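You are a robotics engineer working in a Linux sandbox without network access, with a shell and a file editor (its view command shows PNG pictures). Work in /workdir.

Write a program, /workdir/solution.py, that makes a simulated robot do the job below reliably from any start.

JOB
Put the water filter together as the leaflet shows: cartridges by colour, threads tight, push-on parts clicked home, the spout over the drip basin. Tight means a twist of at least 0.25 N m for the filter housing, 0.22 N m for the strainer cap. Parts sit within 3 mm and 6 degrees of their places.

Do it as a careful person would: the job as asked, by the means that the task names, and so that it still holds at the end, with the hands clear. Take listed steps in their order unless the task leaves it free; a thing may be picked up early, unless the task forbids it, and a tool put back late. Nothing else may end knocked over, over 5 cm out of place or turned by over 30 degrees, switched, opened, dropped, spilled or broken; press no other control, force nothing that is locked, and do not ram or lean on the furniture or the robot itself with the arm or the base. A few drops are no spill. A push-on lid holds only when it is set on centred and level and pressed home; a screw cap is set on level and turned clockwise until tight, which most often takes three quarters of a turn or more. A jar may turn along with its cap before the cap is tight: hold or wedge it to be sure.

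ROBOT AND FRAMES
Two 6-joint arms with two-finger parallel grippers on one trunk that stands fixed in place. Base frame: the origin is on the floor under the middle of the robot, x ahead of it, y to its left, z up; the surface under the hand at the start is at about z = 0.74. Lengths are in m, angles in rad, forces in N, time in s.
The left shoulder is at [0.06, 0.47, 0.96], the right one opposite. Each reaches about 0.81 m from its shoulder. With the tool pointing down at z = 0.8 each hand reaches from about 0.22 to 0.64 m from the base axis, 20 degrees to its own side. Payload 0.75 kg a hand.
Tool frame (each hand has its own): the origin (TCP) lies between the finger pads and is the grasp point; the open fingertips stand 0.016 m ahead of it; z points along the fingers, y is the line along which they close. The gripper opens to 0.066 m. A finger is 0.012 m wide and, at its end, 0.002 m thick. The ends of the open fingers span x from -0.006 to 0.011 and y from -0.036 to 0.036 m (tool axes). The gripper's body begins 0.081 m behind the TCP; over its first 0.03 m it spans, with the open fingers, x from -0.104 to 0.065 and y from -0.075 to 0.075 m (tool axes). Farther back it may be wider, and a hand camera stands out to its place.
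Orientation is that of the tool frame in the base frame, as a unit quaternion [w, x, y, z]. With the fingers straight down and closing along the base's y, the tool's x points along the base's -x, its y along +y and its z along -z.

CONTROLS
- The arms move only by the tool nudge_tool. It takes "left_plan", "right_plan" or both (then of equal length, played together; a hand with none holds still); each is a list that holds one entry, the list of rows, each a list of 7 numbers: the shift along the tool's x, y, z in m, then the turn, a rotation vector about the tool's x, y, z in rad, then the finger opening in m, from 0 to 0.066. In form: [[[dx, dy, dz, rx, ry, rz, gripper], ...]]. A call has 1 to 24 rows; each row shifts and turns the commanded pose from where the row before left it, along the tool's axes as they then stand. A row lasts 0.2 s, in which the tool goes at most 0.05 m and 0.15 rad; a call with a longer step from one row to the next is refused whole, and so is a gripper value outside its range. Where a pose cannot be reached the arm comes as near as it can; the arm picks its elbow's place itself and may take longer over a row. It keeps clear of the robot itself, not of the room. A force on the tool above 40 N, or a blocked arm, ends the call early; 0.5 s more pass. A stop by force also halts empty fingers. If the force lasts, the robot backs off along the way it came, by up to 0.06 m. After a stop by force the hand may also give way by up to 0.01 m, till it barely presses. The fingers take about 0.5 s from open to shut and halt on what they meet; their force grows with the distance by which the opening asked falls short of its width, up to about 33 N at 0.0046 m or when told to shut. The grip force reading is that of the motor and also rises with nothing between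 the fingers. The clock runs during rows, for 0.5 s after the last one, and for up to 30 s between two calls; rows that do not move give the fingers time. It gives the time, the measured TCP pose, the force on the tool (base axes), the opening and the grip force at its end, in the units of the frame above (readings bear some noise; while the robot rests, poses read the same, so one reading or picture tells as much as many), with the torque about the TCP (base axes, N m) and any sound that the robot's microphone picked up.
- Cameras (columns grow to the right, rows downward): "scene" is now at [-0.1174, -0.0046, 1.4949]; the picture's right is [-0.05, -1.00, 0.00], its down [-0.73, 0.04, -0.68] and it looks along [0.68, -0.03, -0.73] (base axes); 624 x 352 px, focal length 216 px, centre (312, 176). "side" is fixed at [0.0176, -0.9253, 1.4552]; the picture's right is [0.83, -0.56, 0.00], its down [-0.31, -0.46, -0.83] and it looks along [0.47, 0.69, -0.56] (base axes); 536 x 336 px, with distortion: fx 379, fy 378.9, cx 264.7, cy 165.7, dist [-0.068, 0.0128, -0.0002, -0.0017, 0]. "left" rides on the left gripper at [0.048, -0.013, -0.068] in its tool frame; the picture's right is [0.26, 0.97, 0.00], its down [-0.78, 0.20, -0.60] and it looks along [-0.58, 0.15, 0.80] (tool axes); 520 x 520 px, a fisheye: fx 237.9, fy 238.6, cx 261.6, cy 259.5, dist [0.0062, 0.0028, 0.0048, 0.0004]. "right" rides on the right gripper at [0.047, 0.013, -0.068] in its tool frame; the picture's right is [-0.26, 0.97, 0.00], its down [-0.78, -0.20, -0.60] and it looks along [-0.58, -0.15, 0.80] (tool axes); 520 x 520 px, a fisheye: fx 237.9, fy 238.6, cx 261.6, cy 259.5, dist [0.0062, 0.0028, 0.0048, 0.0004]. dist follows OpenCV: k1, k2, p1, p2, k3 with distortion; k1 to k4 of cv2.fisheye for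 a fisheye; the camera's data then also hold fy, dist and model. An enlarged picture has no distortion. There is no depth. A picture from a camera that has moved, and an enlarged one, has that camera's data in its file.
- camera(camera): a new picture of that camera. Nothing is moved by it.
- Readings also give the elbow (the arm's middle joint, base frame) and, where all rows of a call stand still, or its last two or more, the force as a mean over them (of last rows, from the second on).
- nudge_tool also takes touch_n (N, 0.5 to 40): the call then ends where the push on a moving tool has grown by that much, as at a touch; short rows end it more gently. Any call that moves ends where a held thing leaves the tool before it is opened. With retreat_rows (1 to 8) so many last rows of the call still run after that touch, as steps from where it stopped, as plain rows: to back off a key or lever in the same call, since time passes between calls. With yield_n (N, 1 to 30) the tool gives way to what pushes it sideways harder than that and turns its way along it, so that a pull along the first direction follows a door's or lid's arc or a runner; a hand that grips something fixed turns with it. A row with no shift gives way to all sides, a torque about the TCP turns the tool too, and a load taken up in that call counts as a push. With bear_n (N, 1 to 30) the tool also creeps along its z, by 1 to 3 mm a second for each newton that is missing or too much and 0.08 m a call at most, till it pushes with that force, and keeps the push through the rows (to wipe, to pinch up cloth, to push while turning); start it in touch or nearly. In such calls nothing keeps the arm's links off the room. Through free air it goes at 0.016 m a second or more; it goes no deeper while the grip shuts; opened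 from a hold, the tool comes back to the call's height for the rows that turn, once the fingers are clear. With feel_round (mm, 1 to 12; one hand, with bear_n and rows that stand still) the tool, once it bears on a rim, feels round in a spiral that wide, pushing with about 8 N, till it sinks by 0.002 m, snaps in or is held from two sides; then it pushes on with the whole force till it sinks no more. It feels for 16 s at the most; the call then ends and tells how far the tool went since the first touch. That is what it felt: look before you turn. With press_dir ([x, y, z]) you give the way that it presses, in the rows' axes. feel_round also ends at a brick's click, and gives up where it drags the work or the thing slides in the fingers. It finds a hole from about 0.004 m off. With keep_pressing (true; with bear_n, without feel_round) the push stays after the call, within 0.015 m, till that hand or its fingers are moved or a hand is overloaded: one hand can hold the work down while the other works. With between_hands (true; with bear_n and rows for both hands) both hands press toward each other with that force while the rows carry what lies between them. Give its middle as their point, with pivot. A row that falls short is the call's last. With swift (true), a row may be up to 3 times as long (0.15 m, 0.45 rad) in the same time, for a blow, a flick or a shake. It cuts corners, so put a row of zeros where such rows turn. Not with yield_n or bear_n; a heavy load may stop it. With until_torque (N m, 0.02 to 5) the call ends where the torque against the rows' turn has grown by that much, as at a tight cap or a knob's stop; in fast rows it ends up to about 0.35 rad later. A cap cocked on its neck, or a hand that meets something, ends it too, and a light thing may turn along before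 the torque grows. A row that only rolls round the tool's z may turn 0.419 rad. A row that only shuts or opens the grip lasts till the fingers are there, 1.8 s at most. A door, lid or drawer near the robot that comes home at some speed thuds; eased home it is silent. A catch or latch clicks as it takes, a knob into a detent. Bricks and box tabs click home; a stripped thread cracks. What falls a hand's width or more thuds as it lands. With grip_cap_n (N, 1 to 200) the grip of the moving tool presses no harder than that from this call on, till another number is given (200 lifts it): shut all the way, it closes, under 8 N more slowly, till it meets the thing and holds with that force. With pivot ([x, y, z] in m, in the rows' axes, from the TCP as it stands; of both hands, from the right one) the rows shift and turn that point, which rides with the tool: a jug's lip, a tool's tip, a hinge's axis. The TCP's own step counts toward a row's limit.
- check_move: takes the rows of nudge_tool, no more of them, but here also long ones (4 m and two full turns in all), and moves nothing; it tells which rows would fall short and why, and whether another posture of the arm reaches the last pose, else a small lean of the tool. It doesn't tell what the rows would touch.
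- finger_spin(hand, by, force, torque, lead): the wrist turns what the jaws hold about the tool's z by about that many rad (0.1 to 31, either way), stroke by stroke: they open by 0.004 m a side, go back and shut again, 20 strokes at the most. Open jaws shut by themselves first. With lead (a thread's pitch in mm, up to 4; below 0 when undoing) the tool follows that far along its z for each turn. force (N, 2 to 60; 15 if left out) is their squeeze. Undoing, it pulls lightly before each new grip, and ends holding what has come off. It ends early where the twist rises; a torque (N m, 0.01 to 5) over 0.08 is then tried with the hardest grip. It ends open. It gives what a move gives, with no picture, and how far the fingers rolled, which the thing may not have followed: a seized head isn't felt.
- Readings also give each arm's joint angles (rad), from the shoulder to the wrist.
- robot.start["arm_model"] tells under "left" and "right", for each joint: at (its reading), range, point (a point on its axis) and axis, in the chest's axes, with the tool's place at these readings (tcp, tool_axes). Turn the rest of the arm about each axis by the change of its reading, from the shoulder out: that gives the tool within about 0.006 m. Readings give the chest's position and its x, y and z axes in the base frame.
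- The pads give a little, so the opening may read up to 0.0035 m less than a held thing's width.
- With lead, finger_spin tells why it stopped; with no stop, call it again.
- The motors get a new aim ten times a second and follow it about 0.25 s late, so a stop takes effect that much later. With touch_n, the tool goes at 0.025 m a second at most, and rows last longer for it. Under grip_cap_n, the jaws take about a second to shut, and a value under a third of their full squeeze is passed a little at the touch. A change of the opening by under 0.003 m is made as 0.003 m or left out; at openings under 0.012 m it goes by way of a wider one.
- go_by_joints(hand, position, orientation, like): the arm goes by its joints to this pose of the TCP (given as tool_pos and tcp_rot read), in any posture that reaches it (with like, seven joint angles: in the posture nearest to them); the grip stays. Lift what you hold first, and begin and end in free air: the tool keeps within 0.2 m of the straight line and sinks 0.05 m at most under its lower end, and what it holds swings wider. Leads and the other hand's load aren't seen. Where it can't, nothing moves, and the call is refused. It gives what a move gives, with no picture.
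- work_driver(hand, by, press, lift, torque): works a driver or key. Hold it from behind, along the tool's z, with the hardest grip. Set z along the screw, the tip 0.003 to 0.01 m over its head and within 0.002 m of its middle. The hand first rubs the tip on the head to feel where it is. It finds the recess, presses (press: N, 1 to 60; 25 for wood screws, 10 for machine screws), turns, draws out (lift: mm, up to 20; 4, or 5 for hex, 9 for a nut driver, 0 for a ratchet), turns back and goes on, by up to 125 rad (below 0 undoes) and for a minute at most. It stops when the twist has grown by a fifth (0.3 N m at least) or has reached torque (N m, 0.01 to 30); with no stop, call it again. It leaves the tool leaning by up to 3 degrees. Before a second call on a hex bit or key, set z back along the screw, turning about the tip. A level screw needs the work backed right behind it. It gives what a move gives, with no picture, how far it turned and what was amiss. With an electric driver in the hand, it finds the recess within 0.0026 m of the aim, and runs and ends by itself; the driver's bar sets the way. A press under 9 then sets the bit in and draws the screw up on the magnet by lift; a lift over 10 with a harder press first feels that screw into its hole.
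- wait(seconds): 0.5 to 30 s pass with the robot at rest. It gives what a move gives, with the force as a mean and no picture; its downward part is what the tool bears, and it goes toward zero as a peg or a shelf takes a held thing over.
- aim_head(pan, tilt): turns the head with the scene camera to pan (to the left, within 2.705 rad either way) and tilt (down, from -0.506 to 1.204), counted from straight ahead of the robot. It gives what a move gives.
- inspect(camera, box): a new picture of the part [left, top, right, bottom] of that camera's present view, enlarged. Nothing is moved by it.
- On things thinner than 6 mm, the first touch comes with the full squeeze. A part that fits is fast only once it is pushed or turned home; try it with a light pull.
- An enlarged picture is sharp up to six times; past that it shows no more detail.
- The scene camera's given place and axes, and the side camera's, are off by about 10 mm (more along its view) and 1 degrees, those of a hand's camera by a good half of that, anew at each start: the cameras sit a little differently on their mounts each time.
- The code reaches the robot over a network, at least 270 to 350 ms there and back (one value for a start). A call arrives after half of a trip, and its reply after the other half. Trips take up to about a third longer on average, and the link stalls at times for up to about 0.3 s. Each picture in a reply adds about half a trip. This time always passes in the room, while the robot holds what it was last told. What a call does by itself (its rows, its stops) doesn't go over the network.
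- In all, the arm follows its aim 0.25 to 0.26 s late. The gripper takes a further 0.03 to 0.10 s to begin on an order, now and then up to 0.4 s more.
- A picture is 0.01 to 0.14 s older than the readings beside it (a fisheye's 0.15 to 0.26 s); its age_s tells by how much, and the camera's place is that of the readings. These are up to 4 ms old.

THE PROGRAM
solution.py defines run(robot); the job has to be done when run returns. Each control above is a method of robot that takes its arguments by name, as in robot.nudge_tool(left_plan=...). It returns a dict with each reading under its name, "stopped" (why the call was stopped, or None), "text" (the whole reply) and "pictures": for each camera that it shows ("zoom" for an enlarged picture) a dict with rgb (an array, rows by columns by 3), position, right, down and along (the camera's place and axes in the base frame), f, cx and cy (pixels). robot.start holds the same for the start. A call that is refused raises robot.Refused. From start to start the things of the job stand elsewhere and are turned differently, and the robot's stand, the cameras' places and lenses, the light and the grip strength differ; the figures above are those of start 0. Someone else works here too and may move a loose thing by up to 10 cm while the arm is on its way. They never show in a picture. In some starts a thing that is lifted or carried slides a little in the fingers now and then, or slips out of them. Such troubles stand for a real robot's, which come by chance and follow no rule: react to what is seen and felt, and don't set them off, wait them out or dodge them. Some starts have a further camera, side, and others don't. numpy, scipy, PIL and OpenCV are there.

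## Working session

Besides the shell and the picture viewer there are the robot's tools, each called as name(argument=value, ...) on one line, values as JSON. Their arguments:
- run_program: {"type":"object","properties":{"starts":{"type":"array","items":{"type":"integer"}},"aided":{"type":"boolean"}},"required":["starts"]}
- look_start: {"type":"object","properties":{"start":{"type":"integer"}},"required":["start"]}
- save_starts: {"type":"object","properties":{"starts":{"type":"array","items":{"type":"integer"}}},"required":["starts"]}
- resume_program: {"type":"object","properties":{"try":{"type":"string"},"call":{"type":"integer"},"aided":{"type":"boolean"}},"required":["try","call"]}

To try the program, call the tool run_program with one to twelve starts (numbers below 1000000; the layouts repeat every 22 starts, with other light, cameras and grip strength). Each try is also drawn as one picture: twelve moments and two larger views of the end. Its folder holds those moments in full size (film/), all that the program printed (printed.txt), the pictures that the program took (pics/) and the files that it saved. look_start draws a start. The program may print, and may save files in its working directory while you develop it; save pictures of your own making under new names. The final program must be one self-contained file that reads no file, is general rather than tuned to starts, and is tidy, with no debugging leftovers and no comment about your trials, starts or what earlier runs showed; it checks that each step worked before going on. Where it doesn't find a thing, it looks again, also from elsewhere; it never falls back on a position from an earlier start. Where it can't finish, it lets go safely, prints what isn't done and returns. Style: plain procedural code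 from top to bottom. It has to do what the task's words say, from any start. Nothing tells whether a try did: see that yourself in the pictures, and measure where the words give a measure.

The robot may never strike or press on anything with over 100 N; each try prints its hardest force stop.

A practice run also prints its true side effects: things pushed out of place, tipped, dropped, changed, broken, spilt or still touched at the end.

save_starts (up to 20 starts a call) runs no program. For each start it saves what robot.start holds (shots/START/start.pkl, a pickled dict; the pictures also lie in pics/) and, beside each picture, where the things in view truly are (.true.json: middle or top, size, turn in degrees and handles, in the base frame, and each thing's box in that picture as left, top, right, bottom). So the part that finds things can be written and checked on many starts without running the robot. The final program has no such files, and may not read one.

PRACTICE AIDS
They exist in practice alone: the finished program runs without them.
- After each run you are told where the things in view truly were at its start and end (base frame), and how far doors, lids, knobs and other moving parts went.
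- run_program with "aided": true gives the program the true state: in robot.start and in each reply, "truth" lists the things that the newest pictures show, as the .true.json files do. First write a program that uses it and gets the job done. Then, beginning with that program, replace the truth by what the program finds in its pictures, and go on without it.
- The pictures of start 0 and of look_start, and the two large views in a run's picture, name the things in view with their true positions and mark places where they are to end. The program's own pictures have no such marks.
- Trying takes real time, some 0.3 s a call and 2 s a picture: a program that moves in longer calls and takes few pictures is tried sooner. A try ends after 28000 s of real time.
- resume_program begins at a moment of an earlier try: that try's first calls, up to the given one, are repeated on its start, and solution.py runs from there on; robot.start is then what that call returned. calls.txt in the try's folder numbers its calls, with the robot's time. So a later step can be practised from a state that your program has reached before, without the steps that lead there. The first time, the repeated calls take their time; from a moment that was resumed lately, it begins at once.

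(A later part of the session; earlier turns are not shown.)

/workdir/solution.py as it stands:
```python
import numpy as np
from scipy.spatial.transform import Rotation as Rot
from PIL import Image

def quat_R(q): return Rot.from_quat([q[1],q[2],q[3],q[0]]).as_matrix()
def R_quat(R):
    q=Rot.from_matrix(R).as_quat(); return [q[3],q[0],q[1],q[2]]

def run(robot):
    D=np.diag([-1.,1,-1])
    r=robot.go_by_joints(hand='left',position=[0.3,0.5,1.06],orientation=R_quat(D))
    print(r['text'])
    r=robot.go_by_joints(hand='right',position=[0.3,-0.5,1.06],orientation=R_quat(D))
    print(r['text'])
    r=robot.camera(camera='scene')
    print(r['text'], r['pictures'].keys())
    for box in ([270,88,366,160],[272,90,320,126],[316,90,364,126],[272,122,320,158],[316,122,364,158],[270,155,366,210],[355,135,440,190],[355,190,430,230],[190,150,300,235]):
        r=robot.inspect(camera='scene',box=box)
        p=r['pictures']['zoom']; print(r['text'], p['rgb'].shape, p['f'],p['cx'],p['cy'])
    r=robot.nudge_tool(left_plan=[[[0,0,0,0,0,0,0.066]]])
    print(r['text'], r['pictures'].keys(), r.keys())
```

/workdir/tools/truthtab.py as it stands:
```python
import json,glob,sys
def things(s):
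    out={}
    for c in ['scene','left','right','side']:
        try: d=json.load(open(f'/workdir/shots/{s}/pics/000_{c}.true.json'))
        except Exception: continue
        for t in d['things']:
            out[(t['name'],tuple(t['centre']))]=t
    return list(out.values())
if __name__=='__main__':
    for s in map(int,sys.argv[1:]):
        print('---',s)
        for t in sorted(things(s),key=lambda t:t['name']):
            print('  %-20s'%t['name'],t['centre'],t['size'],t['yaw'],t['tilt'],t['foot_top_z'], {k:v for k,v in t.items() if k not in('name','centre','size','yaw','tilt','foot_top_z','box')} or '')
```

run_program(starts=[0])

```text
start 0: the program ran to its end; ended at 10 s after 13 calls; force stops 0; side effects: none; picture: runs/003_start0/film.png
truly, at the start (base frame, m): seal ring middle [0.36, -0.266, 0.759], turned -89.0 degrees; sediment cartridge middle [0.466, 0.286, 0.784], turned -164.0 degrees; seal ring middle [0.362, -0.344, 0.759], turned -89.0 degrees; carbon cartridge middle [0.547, 0.435, 0.784], turned -25.0 degrees; seal ring middle [0.363, -0.422, 0.759], turned -89.0 degrees; membrane cartridge middle [0.427, 0.216, 0.784], turned 93.0 degrees; gauze strainer middle [0.359, -0.028, 0.756], turned 110.0 degrees; drip basin middle [0.522, -0.328, 0.75], turned 51.0 degrees; drip grid middle [0.55, -0.577, 0.75], turned -49.0 degrees; filter housing middle [0.668, 0.228, 0.769], turned 2.0 degrees; filter housing middle [0.801, 0.436, 0.769], turned 69.0 degrees; filter housing middle [0.375, 0.097, 0.769], turned -141.0 degrees; strainer cap middle [0.384, 0.298, 0.754], turned 160.0 degrees; inlet elbow middle [0.557, 0.224, 0.75], turned -24.0 degrees; tap knob middle [0.69, -0.135, 0.751], turned 136.0 degrees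; swan-neck spout middle [0.672, -0.402, 0.835], turned -2.0 degrees
truly, at the end (base frame, m): seal ring middle [0.36, -0.266, 0.759], turned -89.0 degrees; sediment cartridge middle [0.466, 0.286, 0.784], turned -164.0 degrees; seal ring middle [0.362, -0.344, 0.759], turned -89.0 degrees; carbon cartridge middle [0.547, 0.435, 0.784], turned -25.0 degrees; seal ring middle [0.363, -0.422, 0.759], turned -89.0 degrees; membrane cartridge middle [0.427, 0.216, 0.784], turned 93.0 degrees; gauze strainer middle [0.359, -0.028, 0.756], turned 110.0 degrees; drip basin middle [0.522, -0.328, 0.75], turned 51.0 degrees; drip grid middle [0.55, -0.577, 0.75], turned -49.0 degrees; filter housing middle [0.668, 0.228, 0.769], turned 2.0 degrees; filter housing middle [0.801, 0.436, 0.769], turned 69.0 degrees; filter housing middle [0.375, 0.097, 0.769], turned -141.0 degrees; strainer cap middle [0.384, 0.298, 0.754], turned 160.0 degrees; inlet elbow middle [0.557, 0.224, 0.75], turned -24.0 degrees; tap knob middle [0.69, -0.135, 0.751], turned 136.0 degrees; swan-neck spout middle [0.672, -0.402, 0.835], turned -2.0 degrees
 [-0.01, 0.0, 1.0, 0.001]
right_ft_force: [5.3, 0.1, 3.1]
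right_torque: [-0.09, 0.11, -0.1]
right_finger_gap: 0.066
right_grasp_force: 0.1
right_joint angles: [-0.12, -0.372, 0.0, 1.958, -0.002, 1.574, -0.12]
right_elbow: [0.0069, -0.4638, 1.2611]
chest position: [0.0, 0.0001, 0.9599]
chest axes: [[1.0, -0.0001, 0.0], [0.0001, 1.0, 0.0], [0.0, 0.0, 1.0]]
head pan, tilt: [-0.051, 0.824]
taken dict_keys(['scene'])
4.89 times; it has an f, cx and cy of its own (352, 624, 3) 1055.8 282.7 430.2
9.78 times; it has an f, cx and cy of its own (352, 624, 3) 2111.6 468.4 840.9
9.78 times; it has an f, cx and cy of its own (352, 624, 3) 2111.6 38.2 840.9
9.78 times; it has an f, cx and cy of its own (352, 624, 3) 2111.6 468.4 528.0
9.78 times; it has an f, cx and cy of its own (352, 624, 3) 2111.6 38.2 528.0
6.40 times; it has an f, cx and cy of its own (352, 624, 3) 1382.1 273.6 134.4
6.40 times; it has an f, cx and cy of its own (352, 624, 3) 1382.1 -235.2 262.4
8.32 times; it has an f, cx and cy of its own (352, 624, 3) 1796.7 -357.8 -106.9
4.14 times; it has an f, cx and cy of its own (352, 624, 3) 894.3 589.5 107.7
clock: 10.2
left_tool_pos: [0.3003, 0.4993, 1.0556]
left_tcp_rot: [-0.009, 0.001, 1.0, -0.001]
left_ft_force: [4.3, -2.0, 2.5]
left_mean force: [4.04, -0.49, 1.59]
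left_torque: [0.03, 0.03, 0.07]
left_finger_gap: 0.066
left_grasp_force: 0.2
left_joint angles: [-0.12, -0.374, 0.0, 1.963, 0.0, 1.571, -0.124]
left_elbow: [0.0061, 0.4631, 1.261]
right_tool_pos: [0.3003, -0.4995, 1.0563]
right_tcp_rot: [-0.01, 0.0, 1.0, 0.001]
right_ft_force: [4.5, 1.0, 2.1]
right_mean force: [4.42, 0.36, 2.35]
right_torque: [-0.04, 0.07, -0.08]
right_finger_gap: 0.066
right_grasp_force: 0.0
right_joint angles: [-0.12, -0.374, 0.0, 1.962, 0.0, 1.574, -0.122]
right_elbow: [0.0069, -0.4638, 1.2611]
left joints allow a turn about the tool's z of: [2.793, -3.142]
chest position: [0.0, 0.0001, 0.9599]
chest axes: [[1.0, 0.0, 0.0], [0.0, 1.0, 0.0], [0.0, 0.0, 1.0]]
head pan, tilt: [-0.051, 0.824] dict_keys([]) dict_keys(['stopped', 'text', 'clock', 'left_tool_pos', 'left_tcp_rot', 'left_ft_force', 'left_mean force', 'left_torque', 'left_finger_gap', 'left_grasp_force', 'left_joint angles', 'left_elbow', 'right_tool_pos', 'right_tcp_rot', 'right_ft_force', 'right_mean force', 'right_torque', 'right_finger_gap', 'right_grasp_force', 'right_joint angles', 'right_elbow', "left joints allow a turn about the tool's z of", 'chest position', 'chest axes', 'head pan, tilt', 'pictures'])
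```

```bash
cd /workdir; ls runs runs/003_start0 runs/003_start0/pics runs/003_start0/film; cat runs/003_start0/calls.txt
```

```text
runs:
003_start0

runs/003_start0:
calls.txt
film
film.png
pics
printed.txt
solution.py

runs/003_start0/film:
00_0s.png
01_0s.png
02_5s.png
03_5s.png
04_5s.png
05_5s.png
06_10s.png
07_10s.png
08_10s.png
09_10s.png
10_10s.png
11_10s.png

runs/003_start0/pics:
000_left.json
000_left.png
000_right.json
000_right.png
000_scene.json
000_scene.png
000_side.json
000_side.png
003_scene.json
003_scene.png
004_zoom.json
004_zoom.png
005_zoom.json
005_zoom.png
006_zoom.json
006_zoom.png
007_zoom.json
007_zoom.png
008_zoom.json
008_zoom.png
009_zoom.json
009_zoom.png
010_zoom.json
010_zoom.png
011_zoom.json
011_zoom.png
012_zoom.json
012_zoom.png
1 2.0 s go_by_joints
2 4.4 s go_by_joints
3 4.7 s camera
4 5.1 s inspect
5 5.6 s inspect
6 6.1 s inspect
7 6.6 s inspect
8 7.1 s inspect
9 7.5 s inspect
10 8.1 s inspect
11 8.5 s inspect
12 9.0 s inspect
13 10.2 s nudge_tool
```

View /workdir/runs/003_start0/film.png

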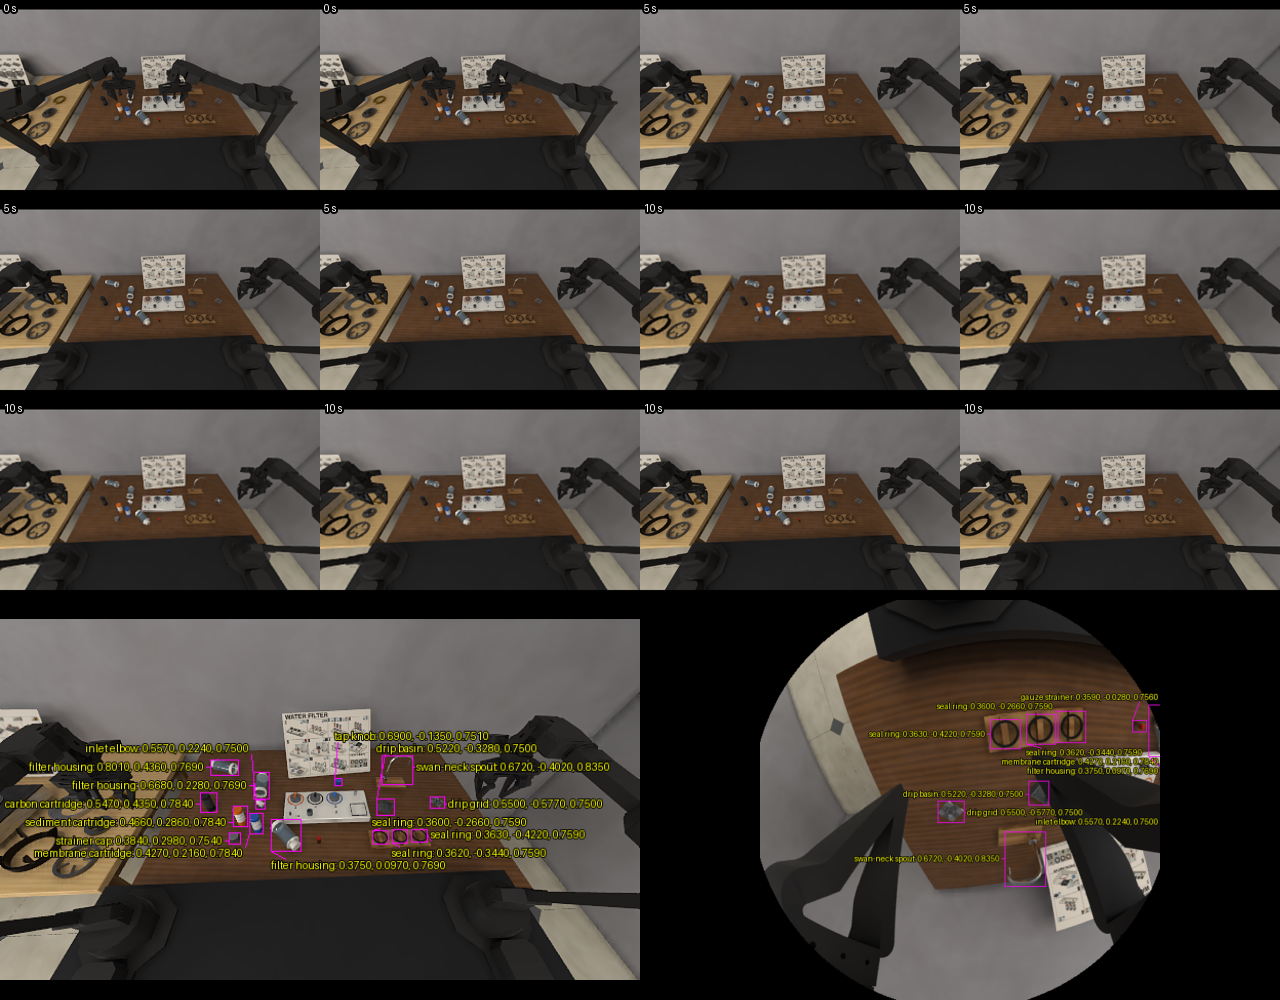

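```bash
cd /workdir; cat > tools/mont.py <<'EOF'
import sys
from PIL import Image, ImageDraw
def mont(files,out,cols=2,scale=1.0,label=True):
    ims=[Image.open(f).convert('RGB') for f in files]
    ims=[im.resize((int(im.width*scale),int(im.height*scale)),Image.LANCZOS) for im in ims]
    w=max(i.width for i in ims); h=max(i.height for i in ims)
    rows=(len(ims)+cols-1)//cols
    W=Image.new('RGB',(w*cols,h*rows))
    for i,im in enumerate(ims):
        if label: ImageDraw.Draw(im).text((2,2),'/'.join(files[i].split('/')[-1:]),fill=(255,255,0))
        W.paste(im,((i%cols)*w,(i//cols)*h))
    W.save(out)
if __name__=='__main__':
    mont(sys.argv[4:],sys.argv[1],int(sys.argv[2]),float(sys.argv[3]))
EOF
P=runs/003_start0/pics; python3 tools/mont.py view/a.png 2 1.5 $P/005_zoom.png $P/006_zoom.png $P/007_zoom.png $P/008_zoom.png;  python3 tools/mont.py view/b.png 2 1.5 $P/009_zoom.png $P/010_zoom.png $P/011_zoom.png $P/012_zoom.png
```

```text
(no output)
```

View /workdir/view/a.png

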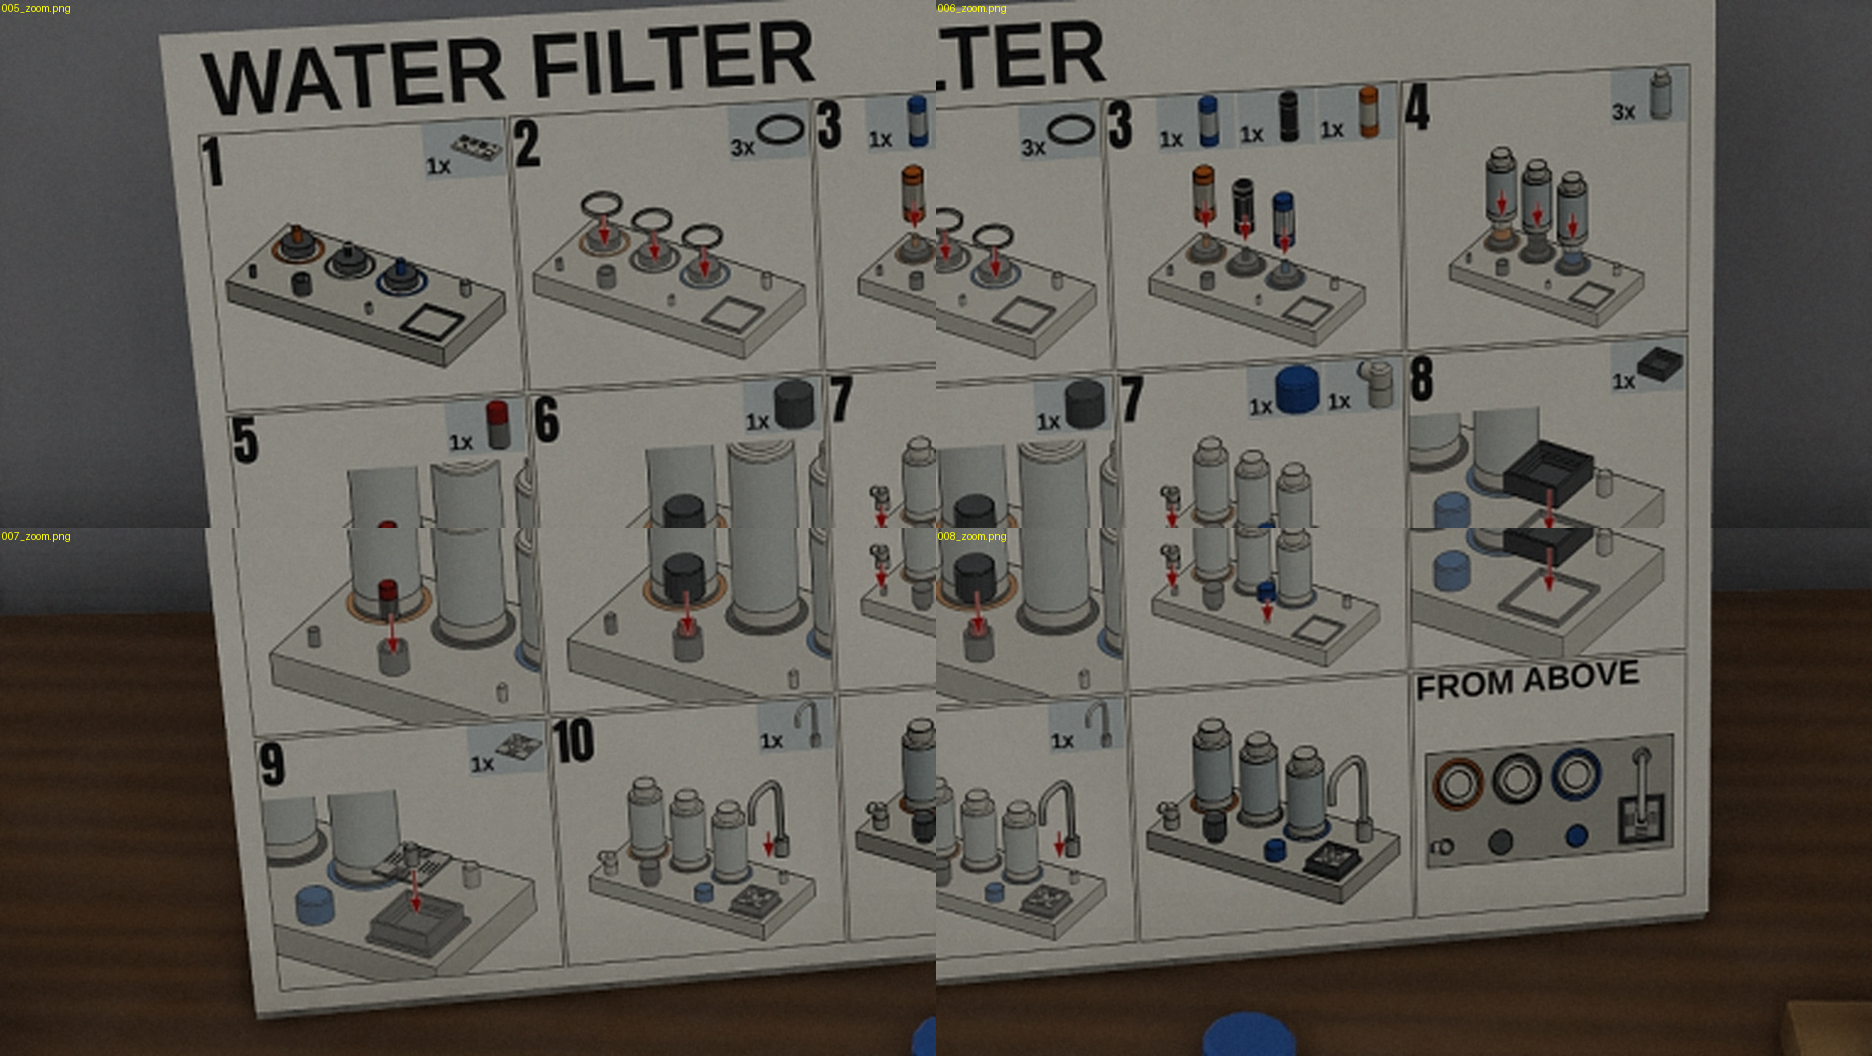

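View /workdir/view/b.png

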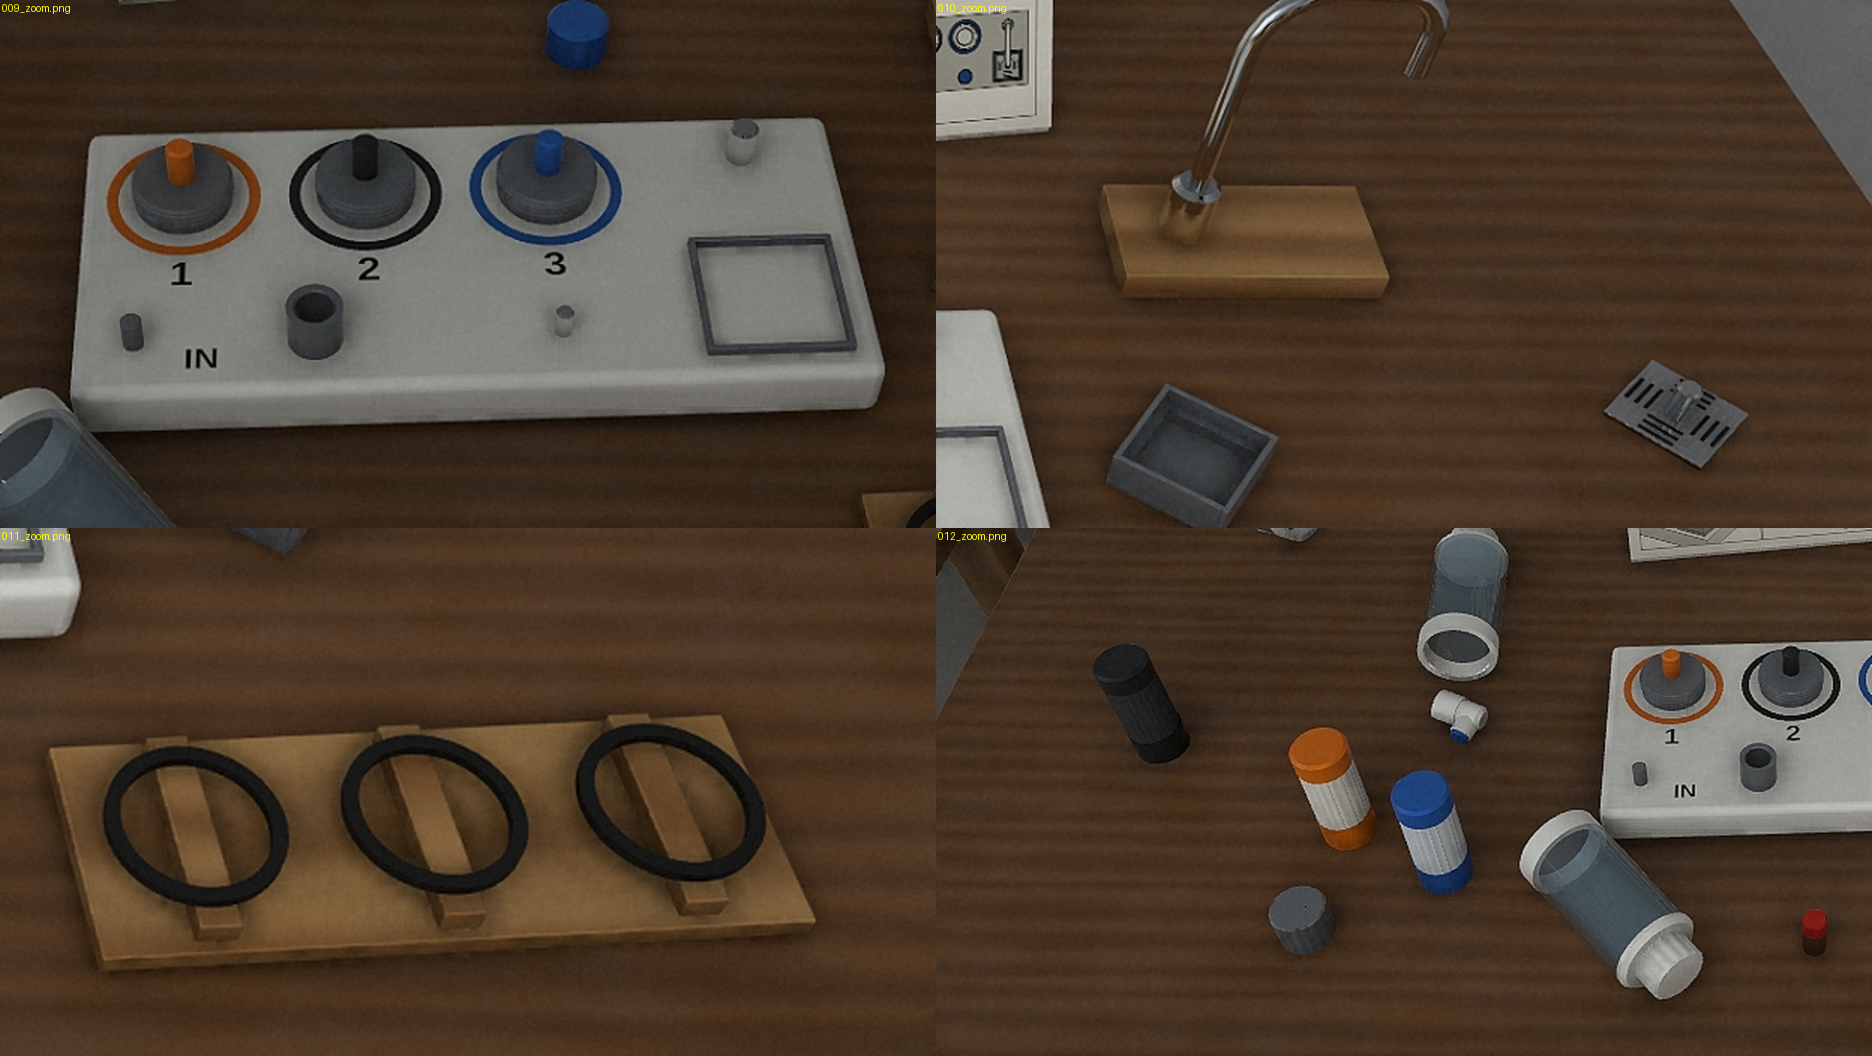

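```bash
cd /workdir
python3 - <<'EOF'
import sys,pickle,numpy as np
sys.path.insert(0,'tools')
from truthtab import things
from collections import defaultdict
D=defaultdict(list)
for s in range(22):
    T=things(s)
    print(s,len(T),end=' | ')
    for t in T: D[t['name']].append(t['centre'][:2]+[t['yaw'],t['tilt']])
print()
for n,v in D.items():
    v=np.array(v); dl=np.hypot(v[:,0]-.06,v[:,1]-.47); dr=np.hypot(v[:,0]-.06,v[:,1]+.47); d=np.minimum(dl,dr)
    print('%-20s x %.2f..%.2f y %.2f..%.2f near-shoulder d %.2f..%.2f  n(d>.6)=%d/%d  left %d tilt %s'%(n,v[:,0].min(),v[:,0].max(),v[:,1].min(),v[:,1].max(),d.min(),d.max(),(d>.6).sum(),len(d),(dl<dr).sum(),set(v[:,3])))
for s in range(40):
    d=pickle.load(open(f'shots/{s}/start.pkl','rb'))
    p=d['pictures']; 
    print(s,list(p),p['scene']['position'],p['scene']['f'],p['scene']['rgb'].shape[:2],p['scene'].get('model'),'|',p['left']['f'],p['left']['rgb'].shape[:2],p['left'].get('model'),d['head pan, tilt'],d['chest position'],np.round(d['left_tool_pos'],2),np.round(d['right_tool_pos'],2))
EOF
```

```text
0 16 | 1 16 | 2 16 | 3 16 | 4 16 | 5 16 | 6 16 | 7 16 | 8 16 | 9 16 | 10 16 | 11 16 | 12 16 | 13 16 | 14 16 | 15 16 | 16 16 | 17 16 | 18 16 | 19 16 | 20 16 | 21 16 | 
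seal ring            x 0.31..0.56 y -0.53..-0.17 near-shoulder d 0.26..0.53  n(d>.6)=0/66  left 0 tilt {np.float64(0.0)}
sediment cartridge   x 0.30..0.75 y 0.05..0.43 near-shoulder d 0.39..0.72  n(d>.6)=3/22  left 22 tilt {np.float64(0.0)}
carbon cartridge     x 0.30..0.76 y 0.16..0.51 near-shoulder d 0.27..0.71  n(d>.6)=4/22  left 22 tilt {np.float64(0.0)}
membrane cartridge   x 0.37..0.68 y 0.04..0.32 near-shoulder d 0.41..0.75  n(d>.6)=8/22  left 22 tilt {np.float64(0.0)}
gauze strainer       x 0.30..0.72 y -0.03..0.48 near-shoulder d 0.25..0.69  n(d>.6)=2/22  left 20 tilt {np.float64(0.0)}
drip basin           x 0.50..0.74 y -0.56..-0.23 near-shoulder d 0.45..0.69  n(d>.6)=2/22  left 0 tilt {np.float64(0.0)}
drip grid            x 0.27..0.76 y -0.68..-0.16 near-shoulder d 0.23..0.70  n(d>.6)=6/22  left 0 tilt {np.float64(0.0)}
filter housing       x 0.27..0.81 y 0.01..0.55 near-shoulder d 0.27..0.76  n(d>.6)=24/66  left 66 tilt {np.float64(0.0), np.float64(90.0)}
strainer cap         x 0.30..0.59 y -0.07..0.44 near-shoulder d 0.31..0.56  n(d>.6)=0/22  left 17 tilt {np.float64(0.0)}
inlet elbow          x 0.30..0.77 y 0.01..0.52 near-shoulder d 0.30..0.72  n(d>.6)=8/22  left 22 tilt {np.float64(96.0)}
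tap knob             x 0.29..0.75 y -0.63..-0.06 near-shoulder d 0.28..0.72  n(d>.6)=4/22  left 0 tilt {np.float64(0.0)}
swan-neck spout      x 0.66..0.76 y -0.44..-0.24 near-shoulder d 0.60..0.71  n(d>.6)=22/22  left 0 tilt {np.float64(3.0)}
0 ['scene', 'right', 'left', 'side'] [-0.1174 -0.0046  1.4949] 216.0 (352, 624) None | 237.9 (520, 520) fisheye [-0.051, 0.824] [0.0, 0.0001, 0.9599] [0.31 0.17 1.06] [ 0.27 -0.09  1.06]
1 ['scene', 'right', 'left', 'side'] [-0.129   0.0094  1.481 ] 273.0 (352, 624) None | 237.9 (520, 520) fisheye [0.12, 0.99] [-0.0001, -0.0001, 0.96] [0.32 0.16 1.04] [ 0.31 -0.16  1.08]
2 ['scene', 'right', 'left', 'side'] [-0.1264 -0.0119  1.4841] 212.0 (352, 624) None | 237.9 (520, 520) fisheye [-0.147, 0.949] [-0.0002, 0.0001, 0.96] [0.27 0.1  1.07] [ 0.38 -0.18  1.  ]
3 ['scene', 'right', 'left', 'side'] [-0.1155  0.0103  1.4984] 235.3 (352, 624) None | 237.9 (520, 520) fisheye [0.113, 0.785] [-0.0001, -0.0001, 0.9597] [0.31 0.16 1.08] [ 0.27 -0.11  1.07]
4 ['scene', 'right', 'left', 'side'] [-0.1112  0.0028  1.492 ] 264.9 (352, 624) None | 237.9 (520, 520) fisheye [0.03, 0.803] [0.0001, -0.0001, 0.9599] [0.31 0.17 1.05] [ 0.34 -0.08  1.02]
5 ['scene', 'right', 'left', 'side'] [-0.1141 -0.007   1.5003] 242.9 (352, 624) None | 237.9 (520, 520) fisheye [-0.075, 0.764] [-0.0, -0.0, 0.96] [0.41 0.31 1.03] [ 0.34 -0.08  0.97]
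6 ['scene', 'right', 'left', 'side'] [-0.1106 -0.0074  1.507 ] 216.0 (352, 624) None | 237.9 (520, 520) fisheye [-0.077, 0.695] [0.0001, 0.0, 0.96] [0.38 0.18 0.99] [ 0.33 -0.12  1.  ]
7 ['scene', 'right', 'left', 'side'] [-0.1238 -0.0121  1.4871] 238.1 (352, 624) None | 237.9 (520, 520) fisheye [-0.143, 0.913] [0.0001, 0.0001, 0.9601] [0.31 0.17 1.04] [ 0.33 -0.11  1.01]
8 ['scene', 'right', 'left', 'side'] [-0.1183  0.0071  1.4938] 267.1 (352, 624) None | 237.9 (520, 520) fisheye [0.08, 0.836] [0.0, -0.0, 0.9601] [0.32 0.15 1.05] [ 0.39 -0.16  0.97]
9 ['scene', 'right', 'left', 'side'] [-0.1106 -0.0064  1.5067] 217.2 (352, 624) None | 237.9 (520, 520) fisheye [-0.066, 0.698] [-0.0, -0.0001, 0.9601] [0.37 0.19 1.01] [ 0.34 -0.1   0.97]
10 ['scene', 'right', 'left', 'side'] [-0.1127 -0.0031  1.5023] 209.8 (352, 624) None | 237.9 (520, 520) fisheye [-0.033, 0.744] [-0.0, 0.0002, 0.9602] [0.32 0.16 1.07] [ 0.34 -0.09  0.97]
11 ['scene', 'right', 'left', 'side'] [-0.1202 -0.0097  1.4914] 277.0 (352, 624) None | 237.9 (520, 520) fisheye [-0.112, 0.862] [-0.0002, 0.0001, 0.96] [0.31 0.17 1.1 ] [ 0.28 -0.08  1.06]
12 ['scene', 'right', 'left', 'side'] [-0.1264 -0.0113  1.4839] 256.9 (352, 624) None | 237.9 (520, 520) fisheye [-0.138, 0.951] [-0.0001, 0.0, 0.9598] [0.34 0.24 1.06] [ 0.34 -0.11  0.97]
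13 ['scene', 'right', 'left', 'side'] [-1.1480e-01 -1.0000e-04  1.4988e+00] 264.4 (352, 624) None | 237.9 (520, 520) fisheye [-0.002, 0.78] [-0.0, 0.0, 0.9601] [0.31 0.18 1.09] [ 0.35 -0.06  0.97]
14 ['scene', 'right', 'left', 'side'] [-0.1156 -0.0031  1.4976] 250.0 (352, 624) None | 237.9 (520, 520) fisheye [-0.035, 0.794] [-0.0001, -0.0, 0.9599] [0.3  0.19 1.09] [ 0.35 -0.04  0.97]
15 ['scene', 'right', 'left', 'side'] [-0.1191 -0.0119  1.4934] 238.8 (352, 624) None | 237.9 (520, 520) fisheye [-0.134, 0.841] [0.0001, -0.0001, 0.96] [0.31 0.18 1.09] [ 0.27 -0.1   1.07]
16 ['scene', 'right', 'left', 'side'] [-0.1205 -0.0153  1.492 ] 289.4 (352, 624) None | 237.9 (520, 520) fisheye [-0.175, 0.855] [-0.0002, -0.0, 0.9601] [0.34 0.1  0.97] [ 0.4  -0.25  1.02]
17 ['scene', 'right', 'left', 'side'] [-0.1137 -0.0158  1.5028] 249.6 (352, 624) None | 237.9 (520, 520) fisheye [-0.168, 0.738] [0.0, -0.0001, 0.9599] [0.36 0.22 1.06] [ 0.34 -0.09  1.04]
18 ['scene', 'right', 'left', 'side'] [-0.1279  0.0131  1.4826] 268.8 (352, 624) None | 237.9 (520, 520) fisheye [0.164, 0.969] [-0.0001, 0.0001, 0.9601] [0.32 0.15 1.02] [ 0.27 -0.1   1.07]
19 ['scene', 'right', 'left', 'side'] [-1.1930e-01 -5.0000e-04  1.4919e+00] 268.0 (352, 624) None | 237.9 (520, 520) fisheye [-0.005, 0.857] [-0.0, -0.0, 0.9601] [0.31 0.18 1.1 ] [ 0.35 -0.06  1.  ]
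20 ['scene', 'right', 'left', 'side'] [-0.1233 -0.0108  1.4875] 250.4 (352, 624) None | 237.9 (520, 520) fisheye [-0.127, 0.909] [-0.0, -0.0001, 0.9598] [0.34 0.24 1.03] [ 0.27 -0.09  1.06]
21 ['scene', 'right', 'left', 'side'] [-0.1128 -0.005   1.5024] 275.1 (352, 624) None | 237.9 (520, 520) fisheye [-0.054, 0.742] [-0.0, 0.0, 0.9601] [0.27 0.12 1.08] [ 0.32 -0.14  1.  ]
22 ['scene', 'right', 'left', 'side'] [-0.1189 -0.0077  1.4929] 282.9 (352, 624) None | 237.9 (520, 520) fisheye [-0.089, 0.846] [0.0, 0.0, 0.9598] [0.37 0.19 1.  ] [ 0.32 -0.14  1.02]
23 ['scene', 'right', 'left', 'side'] [-0.1138  0.0017  1.5004] 251.8 (352, 624) None | 237.9 (520, 520) fisheye [0.019, 0.763] [-0.0001, -0.0001, 0.9599] [0.32 0.15 1.06] [ 0.42 -0.22  0.97]
24 ['scene', 'right', 'left', 'side'] [-0.1186  0.0075  1.4933] 261.6 (352, 624) None | 237.9 (520, 520) fisheye [0.084, 0.841] [-0.0, 0.0, 0.9601] [0.33 0.12 1.01] [ 0.34 -0.09  0.97]
25 ['scene', 'right', 'left', 'side'] [-0.1161  0.0128  1.4981] 274.5 (352, 624) None | 237.9 (520, 520) fisheye [0.14, 0.789] [-0.0001, -0.0, 0.96] [0.3  0.19 1.08] [ 0.27 -0.1   1.07]
26 ['scene', 'right', 'left', 'side'] [-0.118   0.0027  1.4938] 277.3 (352, 624) None | 237.9 (520, 520) fisheye [0.031, 0.836] [0.0002, -0.0001, 0.9599] [0.31 0.18 1.06] [ 0.28 -0.08  1.06]
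27 ['scene', 'right', 'left', 'side'] [-0.1225  0.0073  1.4881] 238.6 (352, 624) None | 237.9 (520, 520) fisheye [0.086, 0.902] [-0.0001, -0.0, 0.9602] [0.34 0.3  1.07] [ 0.35 -0.05  0.97]
28 ['scene', 'right', 'left', 'side'] [-0.1168  0.0117  1.4967] 247.1 (352, 624) None | 237.9 (520, 520) fisheye [0.129, 0.805] [0.0001, -0.0002, 0.9599] [0.35 0.23 1.02] [ 0.33 -0.11  0.97]
29 ['scene', 'right', 'left', 'side'] [-0.126  -0.004   1.4836] 291.4 (352, 624) None | 237.9 (520, 520) fisheye [-0.051, 0.955] [0.0001, 0.0, 0.9598] [0.39 0.25 1.06] [ 0.28 -0.08  1.06]
30 ['scene', 'right', 'left', 'side'] [-0.1313  0.0111  1.4788] 273.7 (352, 624) None | 237.9 (520, 520) fisheye [0.147, 1.016] [0.0001, -0.0001, 0.9599] [0.35 0.23 1.  ] [ 0.33 -0.13  1.05]
31 ['scene', 'right', 'left', 'side'] [-0.1122  0.0089  1.5041] 246.8 (352, 624) None | 237.9 (520, 520) fisheye [0.093, 0.724] [-0.0, 0.0002, 0.9599] [0.31 0.17 1.08] [ 0.28 -0.08  1.05]
32 ['scene', 'right', 'left', 'side'] [-0.1314 -0.0053  1.478 ] 236.0 (352, 624) None | 237.9 (520, 520) fisheye [-0.07, 1.026] [0.0001, 0.0, 0.9599] [0.32 0.15 1.05] [ 0.26 -0.12  1.07]
33 ['scene', 'right', 'left', 'side'] [-0.1243 -0.0178  1.4878] 252.7 (352, 624) None | 237.9 (520, 520) fisheye [-0.213, 0.904] [0.0, 0.0002, 0.9601] [0.31 0.17 1.04] [ 0.29 -0.04  1.05]
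34 ['scene', 'right', 'left', 'side'] [-0.1277  0.0127  1.4828] 244.5 (352, 624) None | 237.9 (520, 520) fisheye [0.159, 0.965] [0.0001, 0.0, 0.9601] [0.35 0.24 1.  ] [ 0.34 -0.11  0.97]
35 ['scene', 'right', 'left', 'side'] [-0.1231 -0.027   1.4926] 221.9 (352, 624) None | 237.9 (520, 520) fisheye [-0.311, 0.85] [0.0001, 0.0001, 0.9601] [0.4  0.27 1.03] [ 0.28 -0.05  1.05]
36 ['scene', 'right', 'left', 'side'] [-9.8800e-02  1.0000e-03  1.4911e+00] 219.2 (352, 624) None | 237.9 (520, 520) fisheye [0.009, 0.733] [-0.0002, 0.0002, 0.9598] [0.35 0.29 1.01] [ 0.28 -0.05  1.05]
37 ['scene', 'right', 'left', 'side'] [-0.1286  0.0054  1.4809] 280.2 (352, 624) None | 237.9 (520, 520) fisheye [0.068, 0.988] [-0.0001, 0.0001, 0.9599] [0.32 0.16 1.1 ] [ 0.34 -0.09  1.  ]
38 ['scene', 'right', 'left', 'side'] [-0.1278 -0.0134  1.4827] 217.5 (352, 624) None | 237.9 (520, 520) fisheye [-0.168, 0.967] [0.0, 0.0001, 0.9599] [0.27 0.11 1.07] [ 0.33 -0.14  1.05]
39 ['scene', 'right', 'left', 'side'] [-0.1284  0.0021  1.4809] 288.2 (352, 624) None | 237.9 (520, 520) fisheye [0.028, 0.99] [0.0, -0.0001, 0.9599] [0.43 0.33 1.03] [ 0.28 -0.07  1.05]
```

```bash
cd /workdir; mkdir -p exp; cat > exp/survey.py <<'EOF'
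import numpy as np, time
from scipy.spatial.transform import Rotation as Rot

def quat_R(q): return Rot.from_quat([q[1],q[2],q[3],q[0]]).as_matrix()
def R_quat(R):
    q=Rot.from_matrix(R).as_quat(); return [q[3],q[0],q[1],q[2]]
def rows_to(p0,R0,p1,R1,g,n):
    rv=Rot.from_matrix(R0.T@R1).as_rotvec()/n
    R=R0; rows=[]
    for i in range(n):
        rows.append(list(R.T@(p1-p0)/n)+list(rv)+[g]); R=R@Rot.from_rotvec(rv).as_matrix()
    return [[float(x) for x in r] for r in rows]
def run(robot):
    t0=time.time()
    D=np.diag([-1.,1,-1]); s=robot.start
    plans={}
    for h,sg in (('left',1),('right',-1)):
        R1=Rot.from_rotvec([0,0,sg*0.6]).as_matrix()@D
        plans[h+'_plan']=[rows_to(np.array(s[h+'_tool_pos']),quat_R(s[h+'_tcp_rot']),np.array([0.27,sg*0.62,1.1]),R1,0.066,16)]
    r=robot.nudge_tool(**plans)
    print(r['left_tool_pos'],r['right_tool_pos'],r['stopped'],time.time()-t0)
    r=robot.aim_head(pan=0,tilt=0.87)
    r=robot.camera(camera='scene'); p=r['pictures']['scene']
    print(time.time()-t0)
    def proj(X):
        d=np.array(X)-p['position']; return np.array([d@p['right'],d@p['down']])/(d@p['along'])*p['f']+[p['cx'],p['cy']]
    f=p['f']; w=624*f/900; h=352*f/900
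    for x in (0.70,0.39):
        for y in ((0.40,-0.05,-0.5) if x>0.5 else (0.40,-0.03,-0.46)):
            c=proj([x,y,0.76])
            r=robot.inspect(camera='scene',box=[c[0]-w/2,c[1]-h/2,c[0]+w/2,c[1]+h/2])
            print(r['text'],time.time()-t0)
EOF
cp exp/survey.py solution.py
```

```text
(no output)
```

run_program(starts=[1,2])

```text
start 1: the program ran to its end; ended at 9 s after 9 calls; force stops 0; side effects: none; picture: runs/004_start1/film.png
truly, at the start (base frame, m): seal ring middle [0.459, -0.308, 0.759], turned -89.0 degrees; sediment cartridge middle [0.624, 0.27, 0.784], turned 176.0 degrees; seal ring middle [0.46, -0.386, 0.759], turned -89.0 degrees; carbon cartridge middle [0.519, 0.363, 0.784], turned 113.0 degrees; seal ring middle [0.461, -0.464, 0.759], turned -89.0 degrees; membrane cartridge middle [0.549, 0.167, 0.784], turned -169.0 degrees; gauze strainer middle [0.558, 0.26, 0.756], turned 71.0 degrees; drip basin middle [0.588, -0.352, 0.75], turned -87.0 degrees; drip grid middle [0.267, -0.248, 0.75], turned 167.0 degrees; filter housing middle [0.282, 0.119, 0.769], turned 99.0 degrees; filter housing middle [0.714, 0.446, 0.769], turned -141.0 degrees; filter housing middle [0.271, 0.303, 0.769], turned -76.0 degrees; strainer cap middle [0.309, -0.012, 0.754], turned -65.0 degrees; inlet elbow middle [0.677, 0.178, 0.75], turned 99.0 degrees; tap knob middle [0.57, -0.464, 0.751], turned 28.0 degrees; swan-neck spout middle [0.705, -0.397, 0.835], turned -15.0 degrees
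truly, at the end (base frame, m): seal ring middle [0.459, -0.308, 0.759], turned -89.0 degrees; sediment cartridge middle [0.624, 0.27, 0.784], turned 176.0 degrees; seal ring middle [0.46, -0.386, 0.759], turned -89.0 degrees; carbon cartridge middle [0.519, 0.363, 0.784], turned 113.0 degrees; seal ring middle [0.461, -0.464, 0.759], turned -89.0 degrees; membrane cartridge middle [0.549, 0.167, 0.784], turned -169.0 degrees; gauze strainer middle [0.558, 0.26, 0.756], turned 71.0 degrees; drip basin middle [0.588, -0.352, 0.75], turned -87.0 degrees; drip grid middle [0.267, -0.248, 0.75], turned 167.0 degrees; filter housing middle [0.282, 0.119, 0.769], turned 99.0 degrees; filter housing middle [0.714, 0.446, 0.769], turned -141.0 degrees; filter housing middle [0.271, 0.303, 0.769], turned -76.0 degrees; strainer cap middle [0.309, -0.012, 0.754], turned -65.0 degrees; inlet elbow middle [0.677, 0.178, 0.75], turned 99.0 degrees; tap knob middle [0.57, -0.464, 0.751], turned 28.0 degrees; swan-neck spout middle [0.705, -0.397, 0.835], turned -15.0 degrees
[0.2678, 0.6187, 1.0963] [0.2664, -0.6188, 1.0956] None 2.5971710681915283
4.607539892196655
3.30 times; it has an f, cx and cy of its own 5.669795751571655
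3.30 times; it has an f, cx and cy of its own 6.5488035678863525
3.30 times; it has an f, cx and cy of its own 7.422337055206299
3.30 times; it has an f, cx and cy of its own 8.242169618606567
3.30 times; it has an f, cx and cy of its own 9.060907125473022
3.30 times; it has an f, cx and cy of its own 9.819085836410522

start 2: the program ran to its end; ended at 9 s after 9 calls; force stops 0; side effects: none; picture: runs/004_start2/film.png
truly, at the start (base frame, m): seal ring middle [0.466, -0.36, 0.759], turned -83.0 degrees; sediment cartridge middle [0.461, 0.169, 0.784], turned -165.0 degrees; seal ring middle [0.475, -0.438, 0.759], turned -83.0 degrees; carbon cartridge middle [0.615, 0.352, 0.784], turned -97.0 degrees; seal ring middle [0.484, -0.515, 0.759], turned -83.0 degrees; membrane cartridge middle [0.625, 0.15, 0.784], turned -110.0 degrees; gauze strainer middle [0.471, 0.23, 0.756], turned -125.0 degrees; drip basin middle [0.601, -0.4, 0.75], turned -106.0 degrees; drip grid middle [0.48, -0.678, 0.75], turned 153.0 degrees; filter housing middle [0.751, 0.396, 0.769], turned 178.0 degrees; filter housing middle [0.299, 0.174, 0.769], turned -35.0 degrees; filter housing middle [0.727, 0.275, 0.769], turned -53.0 degrees; strainer cap middle [0.39, 0.044, 0.754], turned 128.0 degrees; inlet elbow middle [0.719, 0.178, 0.75], turned 98.0 degrees; tap knob middle [0.32, -0.372, 0.751], turned 108.0 degrees; swan-neck spout middle [0.698, -0.408, 0.835], turned -2.0 degrees
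truly, at the end (base frame, m): seal ring middle [0.466, -0.36, 0.759], turned -83.0 degrees; sediment cartridge middle [0.461, 0.169, 0.784], turned -165.0 degrees; seal ring middle [0.475, -0.438, 0.759], turned -83.0 degrees; carbon cartridge middle [0.615, 0.352, 0.784], turned -97.0 degrees; seal ring middle [0.484, -0.515, 0.759], turned -83.0 degrees; membrane cartridge middle [0.625, 0.15, 0.784], turned -110.0 degrees; gauze strainer middle [0.471, 0.23, 0.756], turned -125.0 degrees; drip basin middle [0.601, -0.4, 0.75], turned -106.0 degrees; drip grid middle [0.48, -0.678, 0.75], turned 153.0 degrees; filter housing middle [0.751, 0.396, 0.769], turned 178.0 degrees; filter housing middle [0.299, 0.174, 0.769], turned -35.0 degrees; filter housing middle [0.727, 0.275, 0.769], turned -53.0 degrees; strainer cap middle [0.39, 0.044, 0.754], turned 128.0 degrees; inlet elbow middle [0.719, 0.178, 0.75], turned 98.0 degrees; tap knob middle [0.32, -0.372, 0.751], turned 108.0 degrees; swan-neck spout middle [0.698, -0.408, 0.835], turned -2.0 degrees
[0.2674, 0.6196, 1.0918] [0.268, -0.619, 1.0954] None 2.562868595123291
4.514228343963623
4.24 times; it has an f, cx and cy of its own 5.38927435874939
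4.24 times; it has an f, cx and cy of its own 6.230972051620483
4.24 times; it has an f, cx and cy of its own 7.017014265060425
4.24 times; it has an f, cx and cy of its own 7.792994976043701
4.24 times; it has an f, cx and cy of its own 8.534149408340454
4.24 times; it has an f, cx and cy of its own 9.287288904190063
```

```bash
cd /workdir; ls runs
```

```text
003_start0
004_start1
004_start2
```

```bash
cd /workdir; python3 tools/mont.py view/a.png 3 1 runs/004_start1/pics/*zoom.png runs/004_start2/pics/*zoom.png
```

```text
(no output)
```

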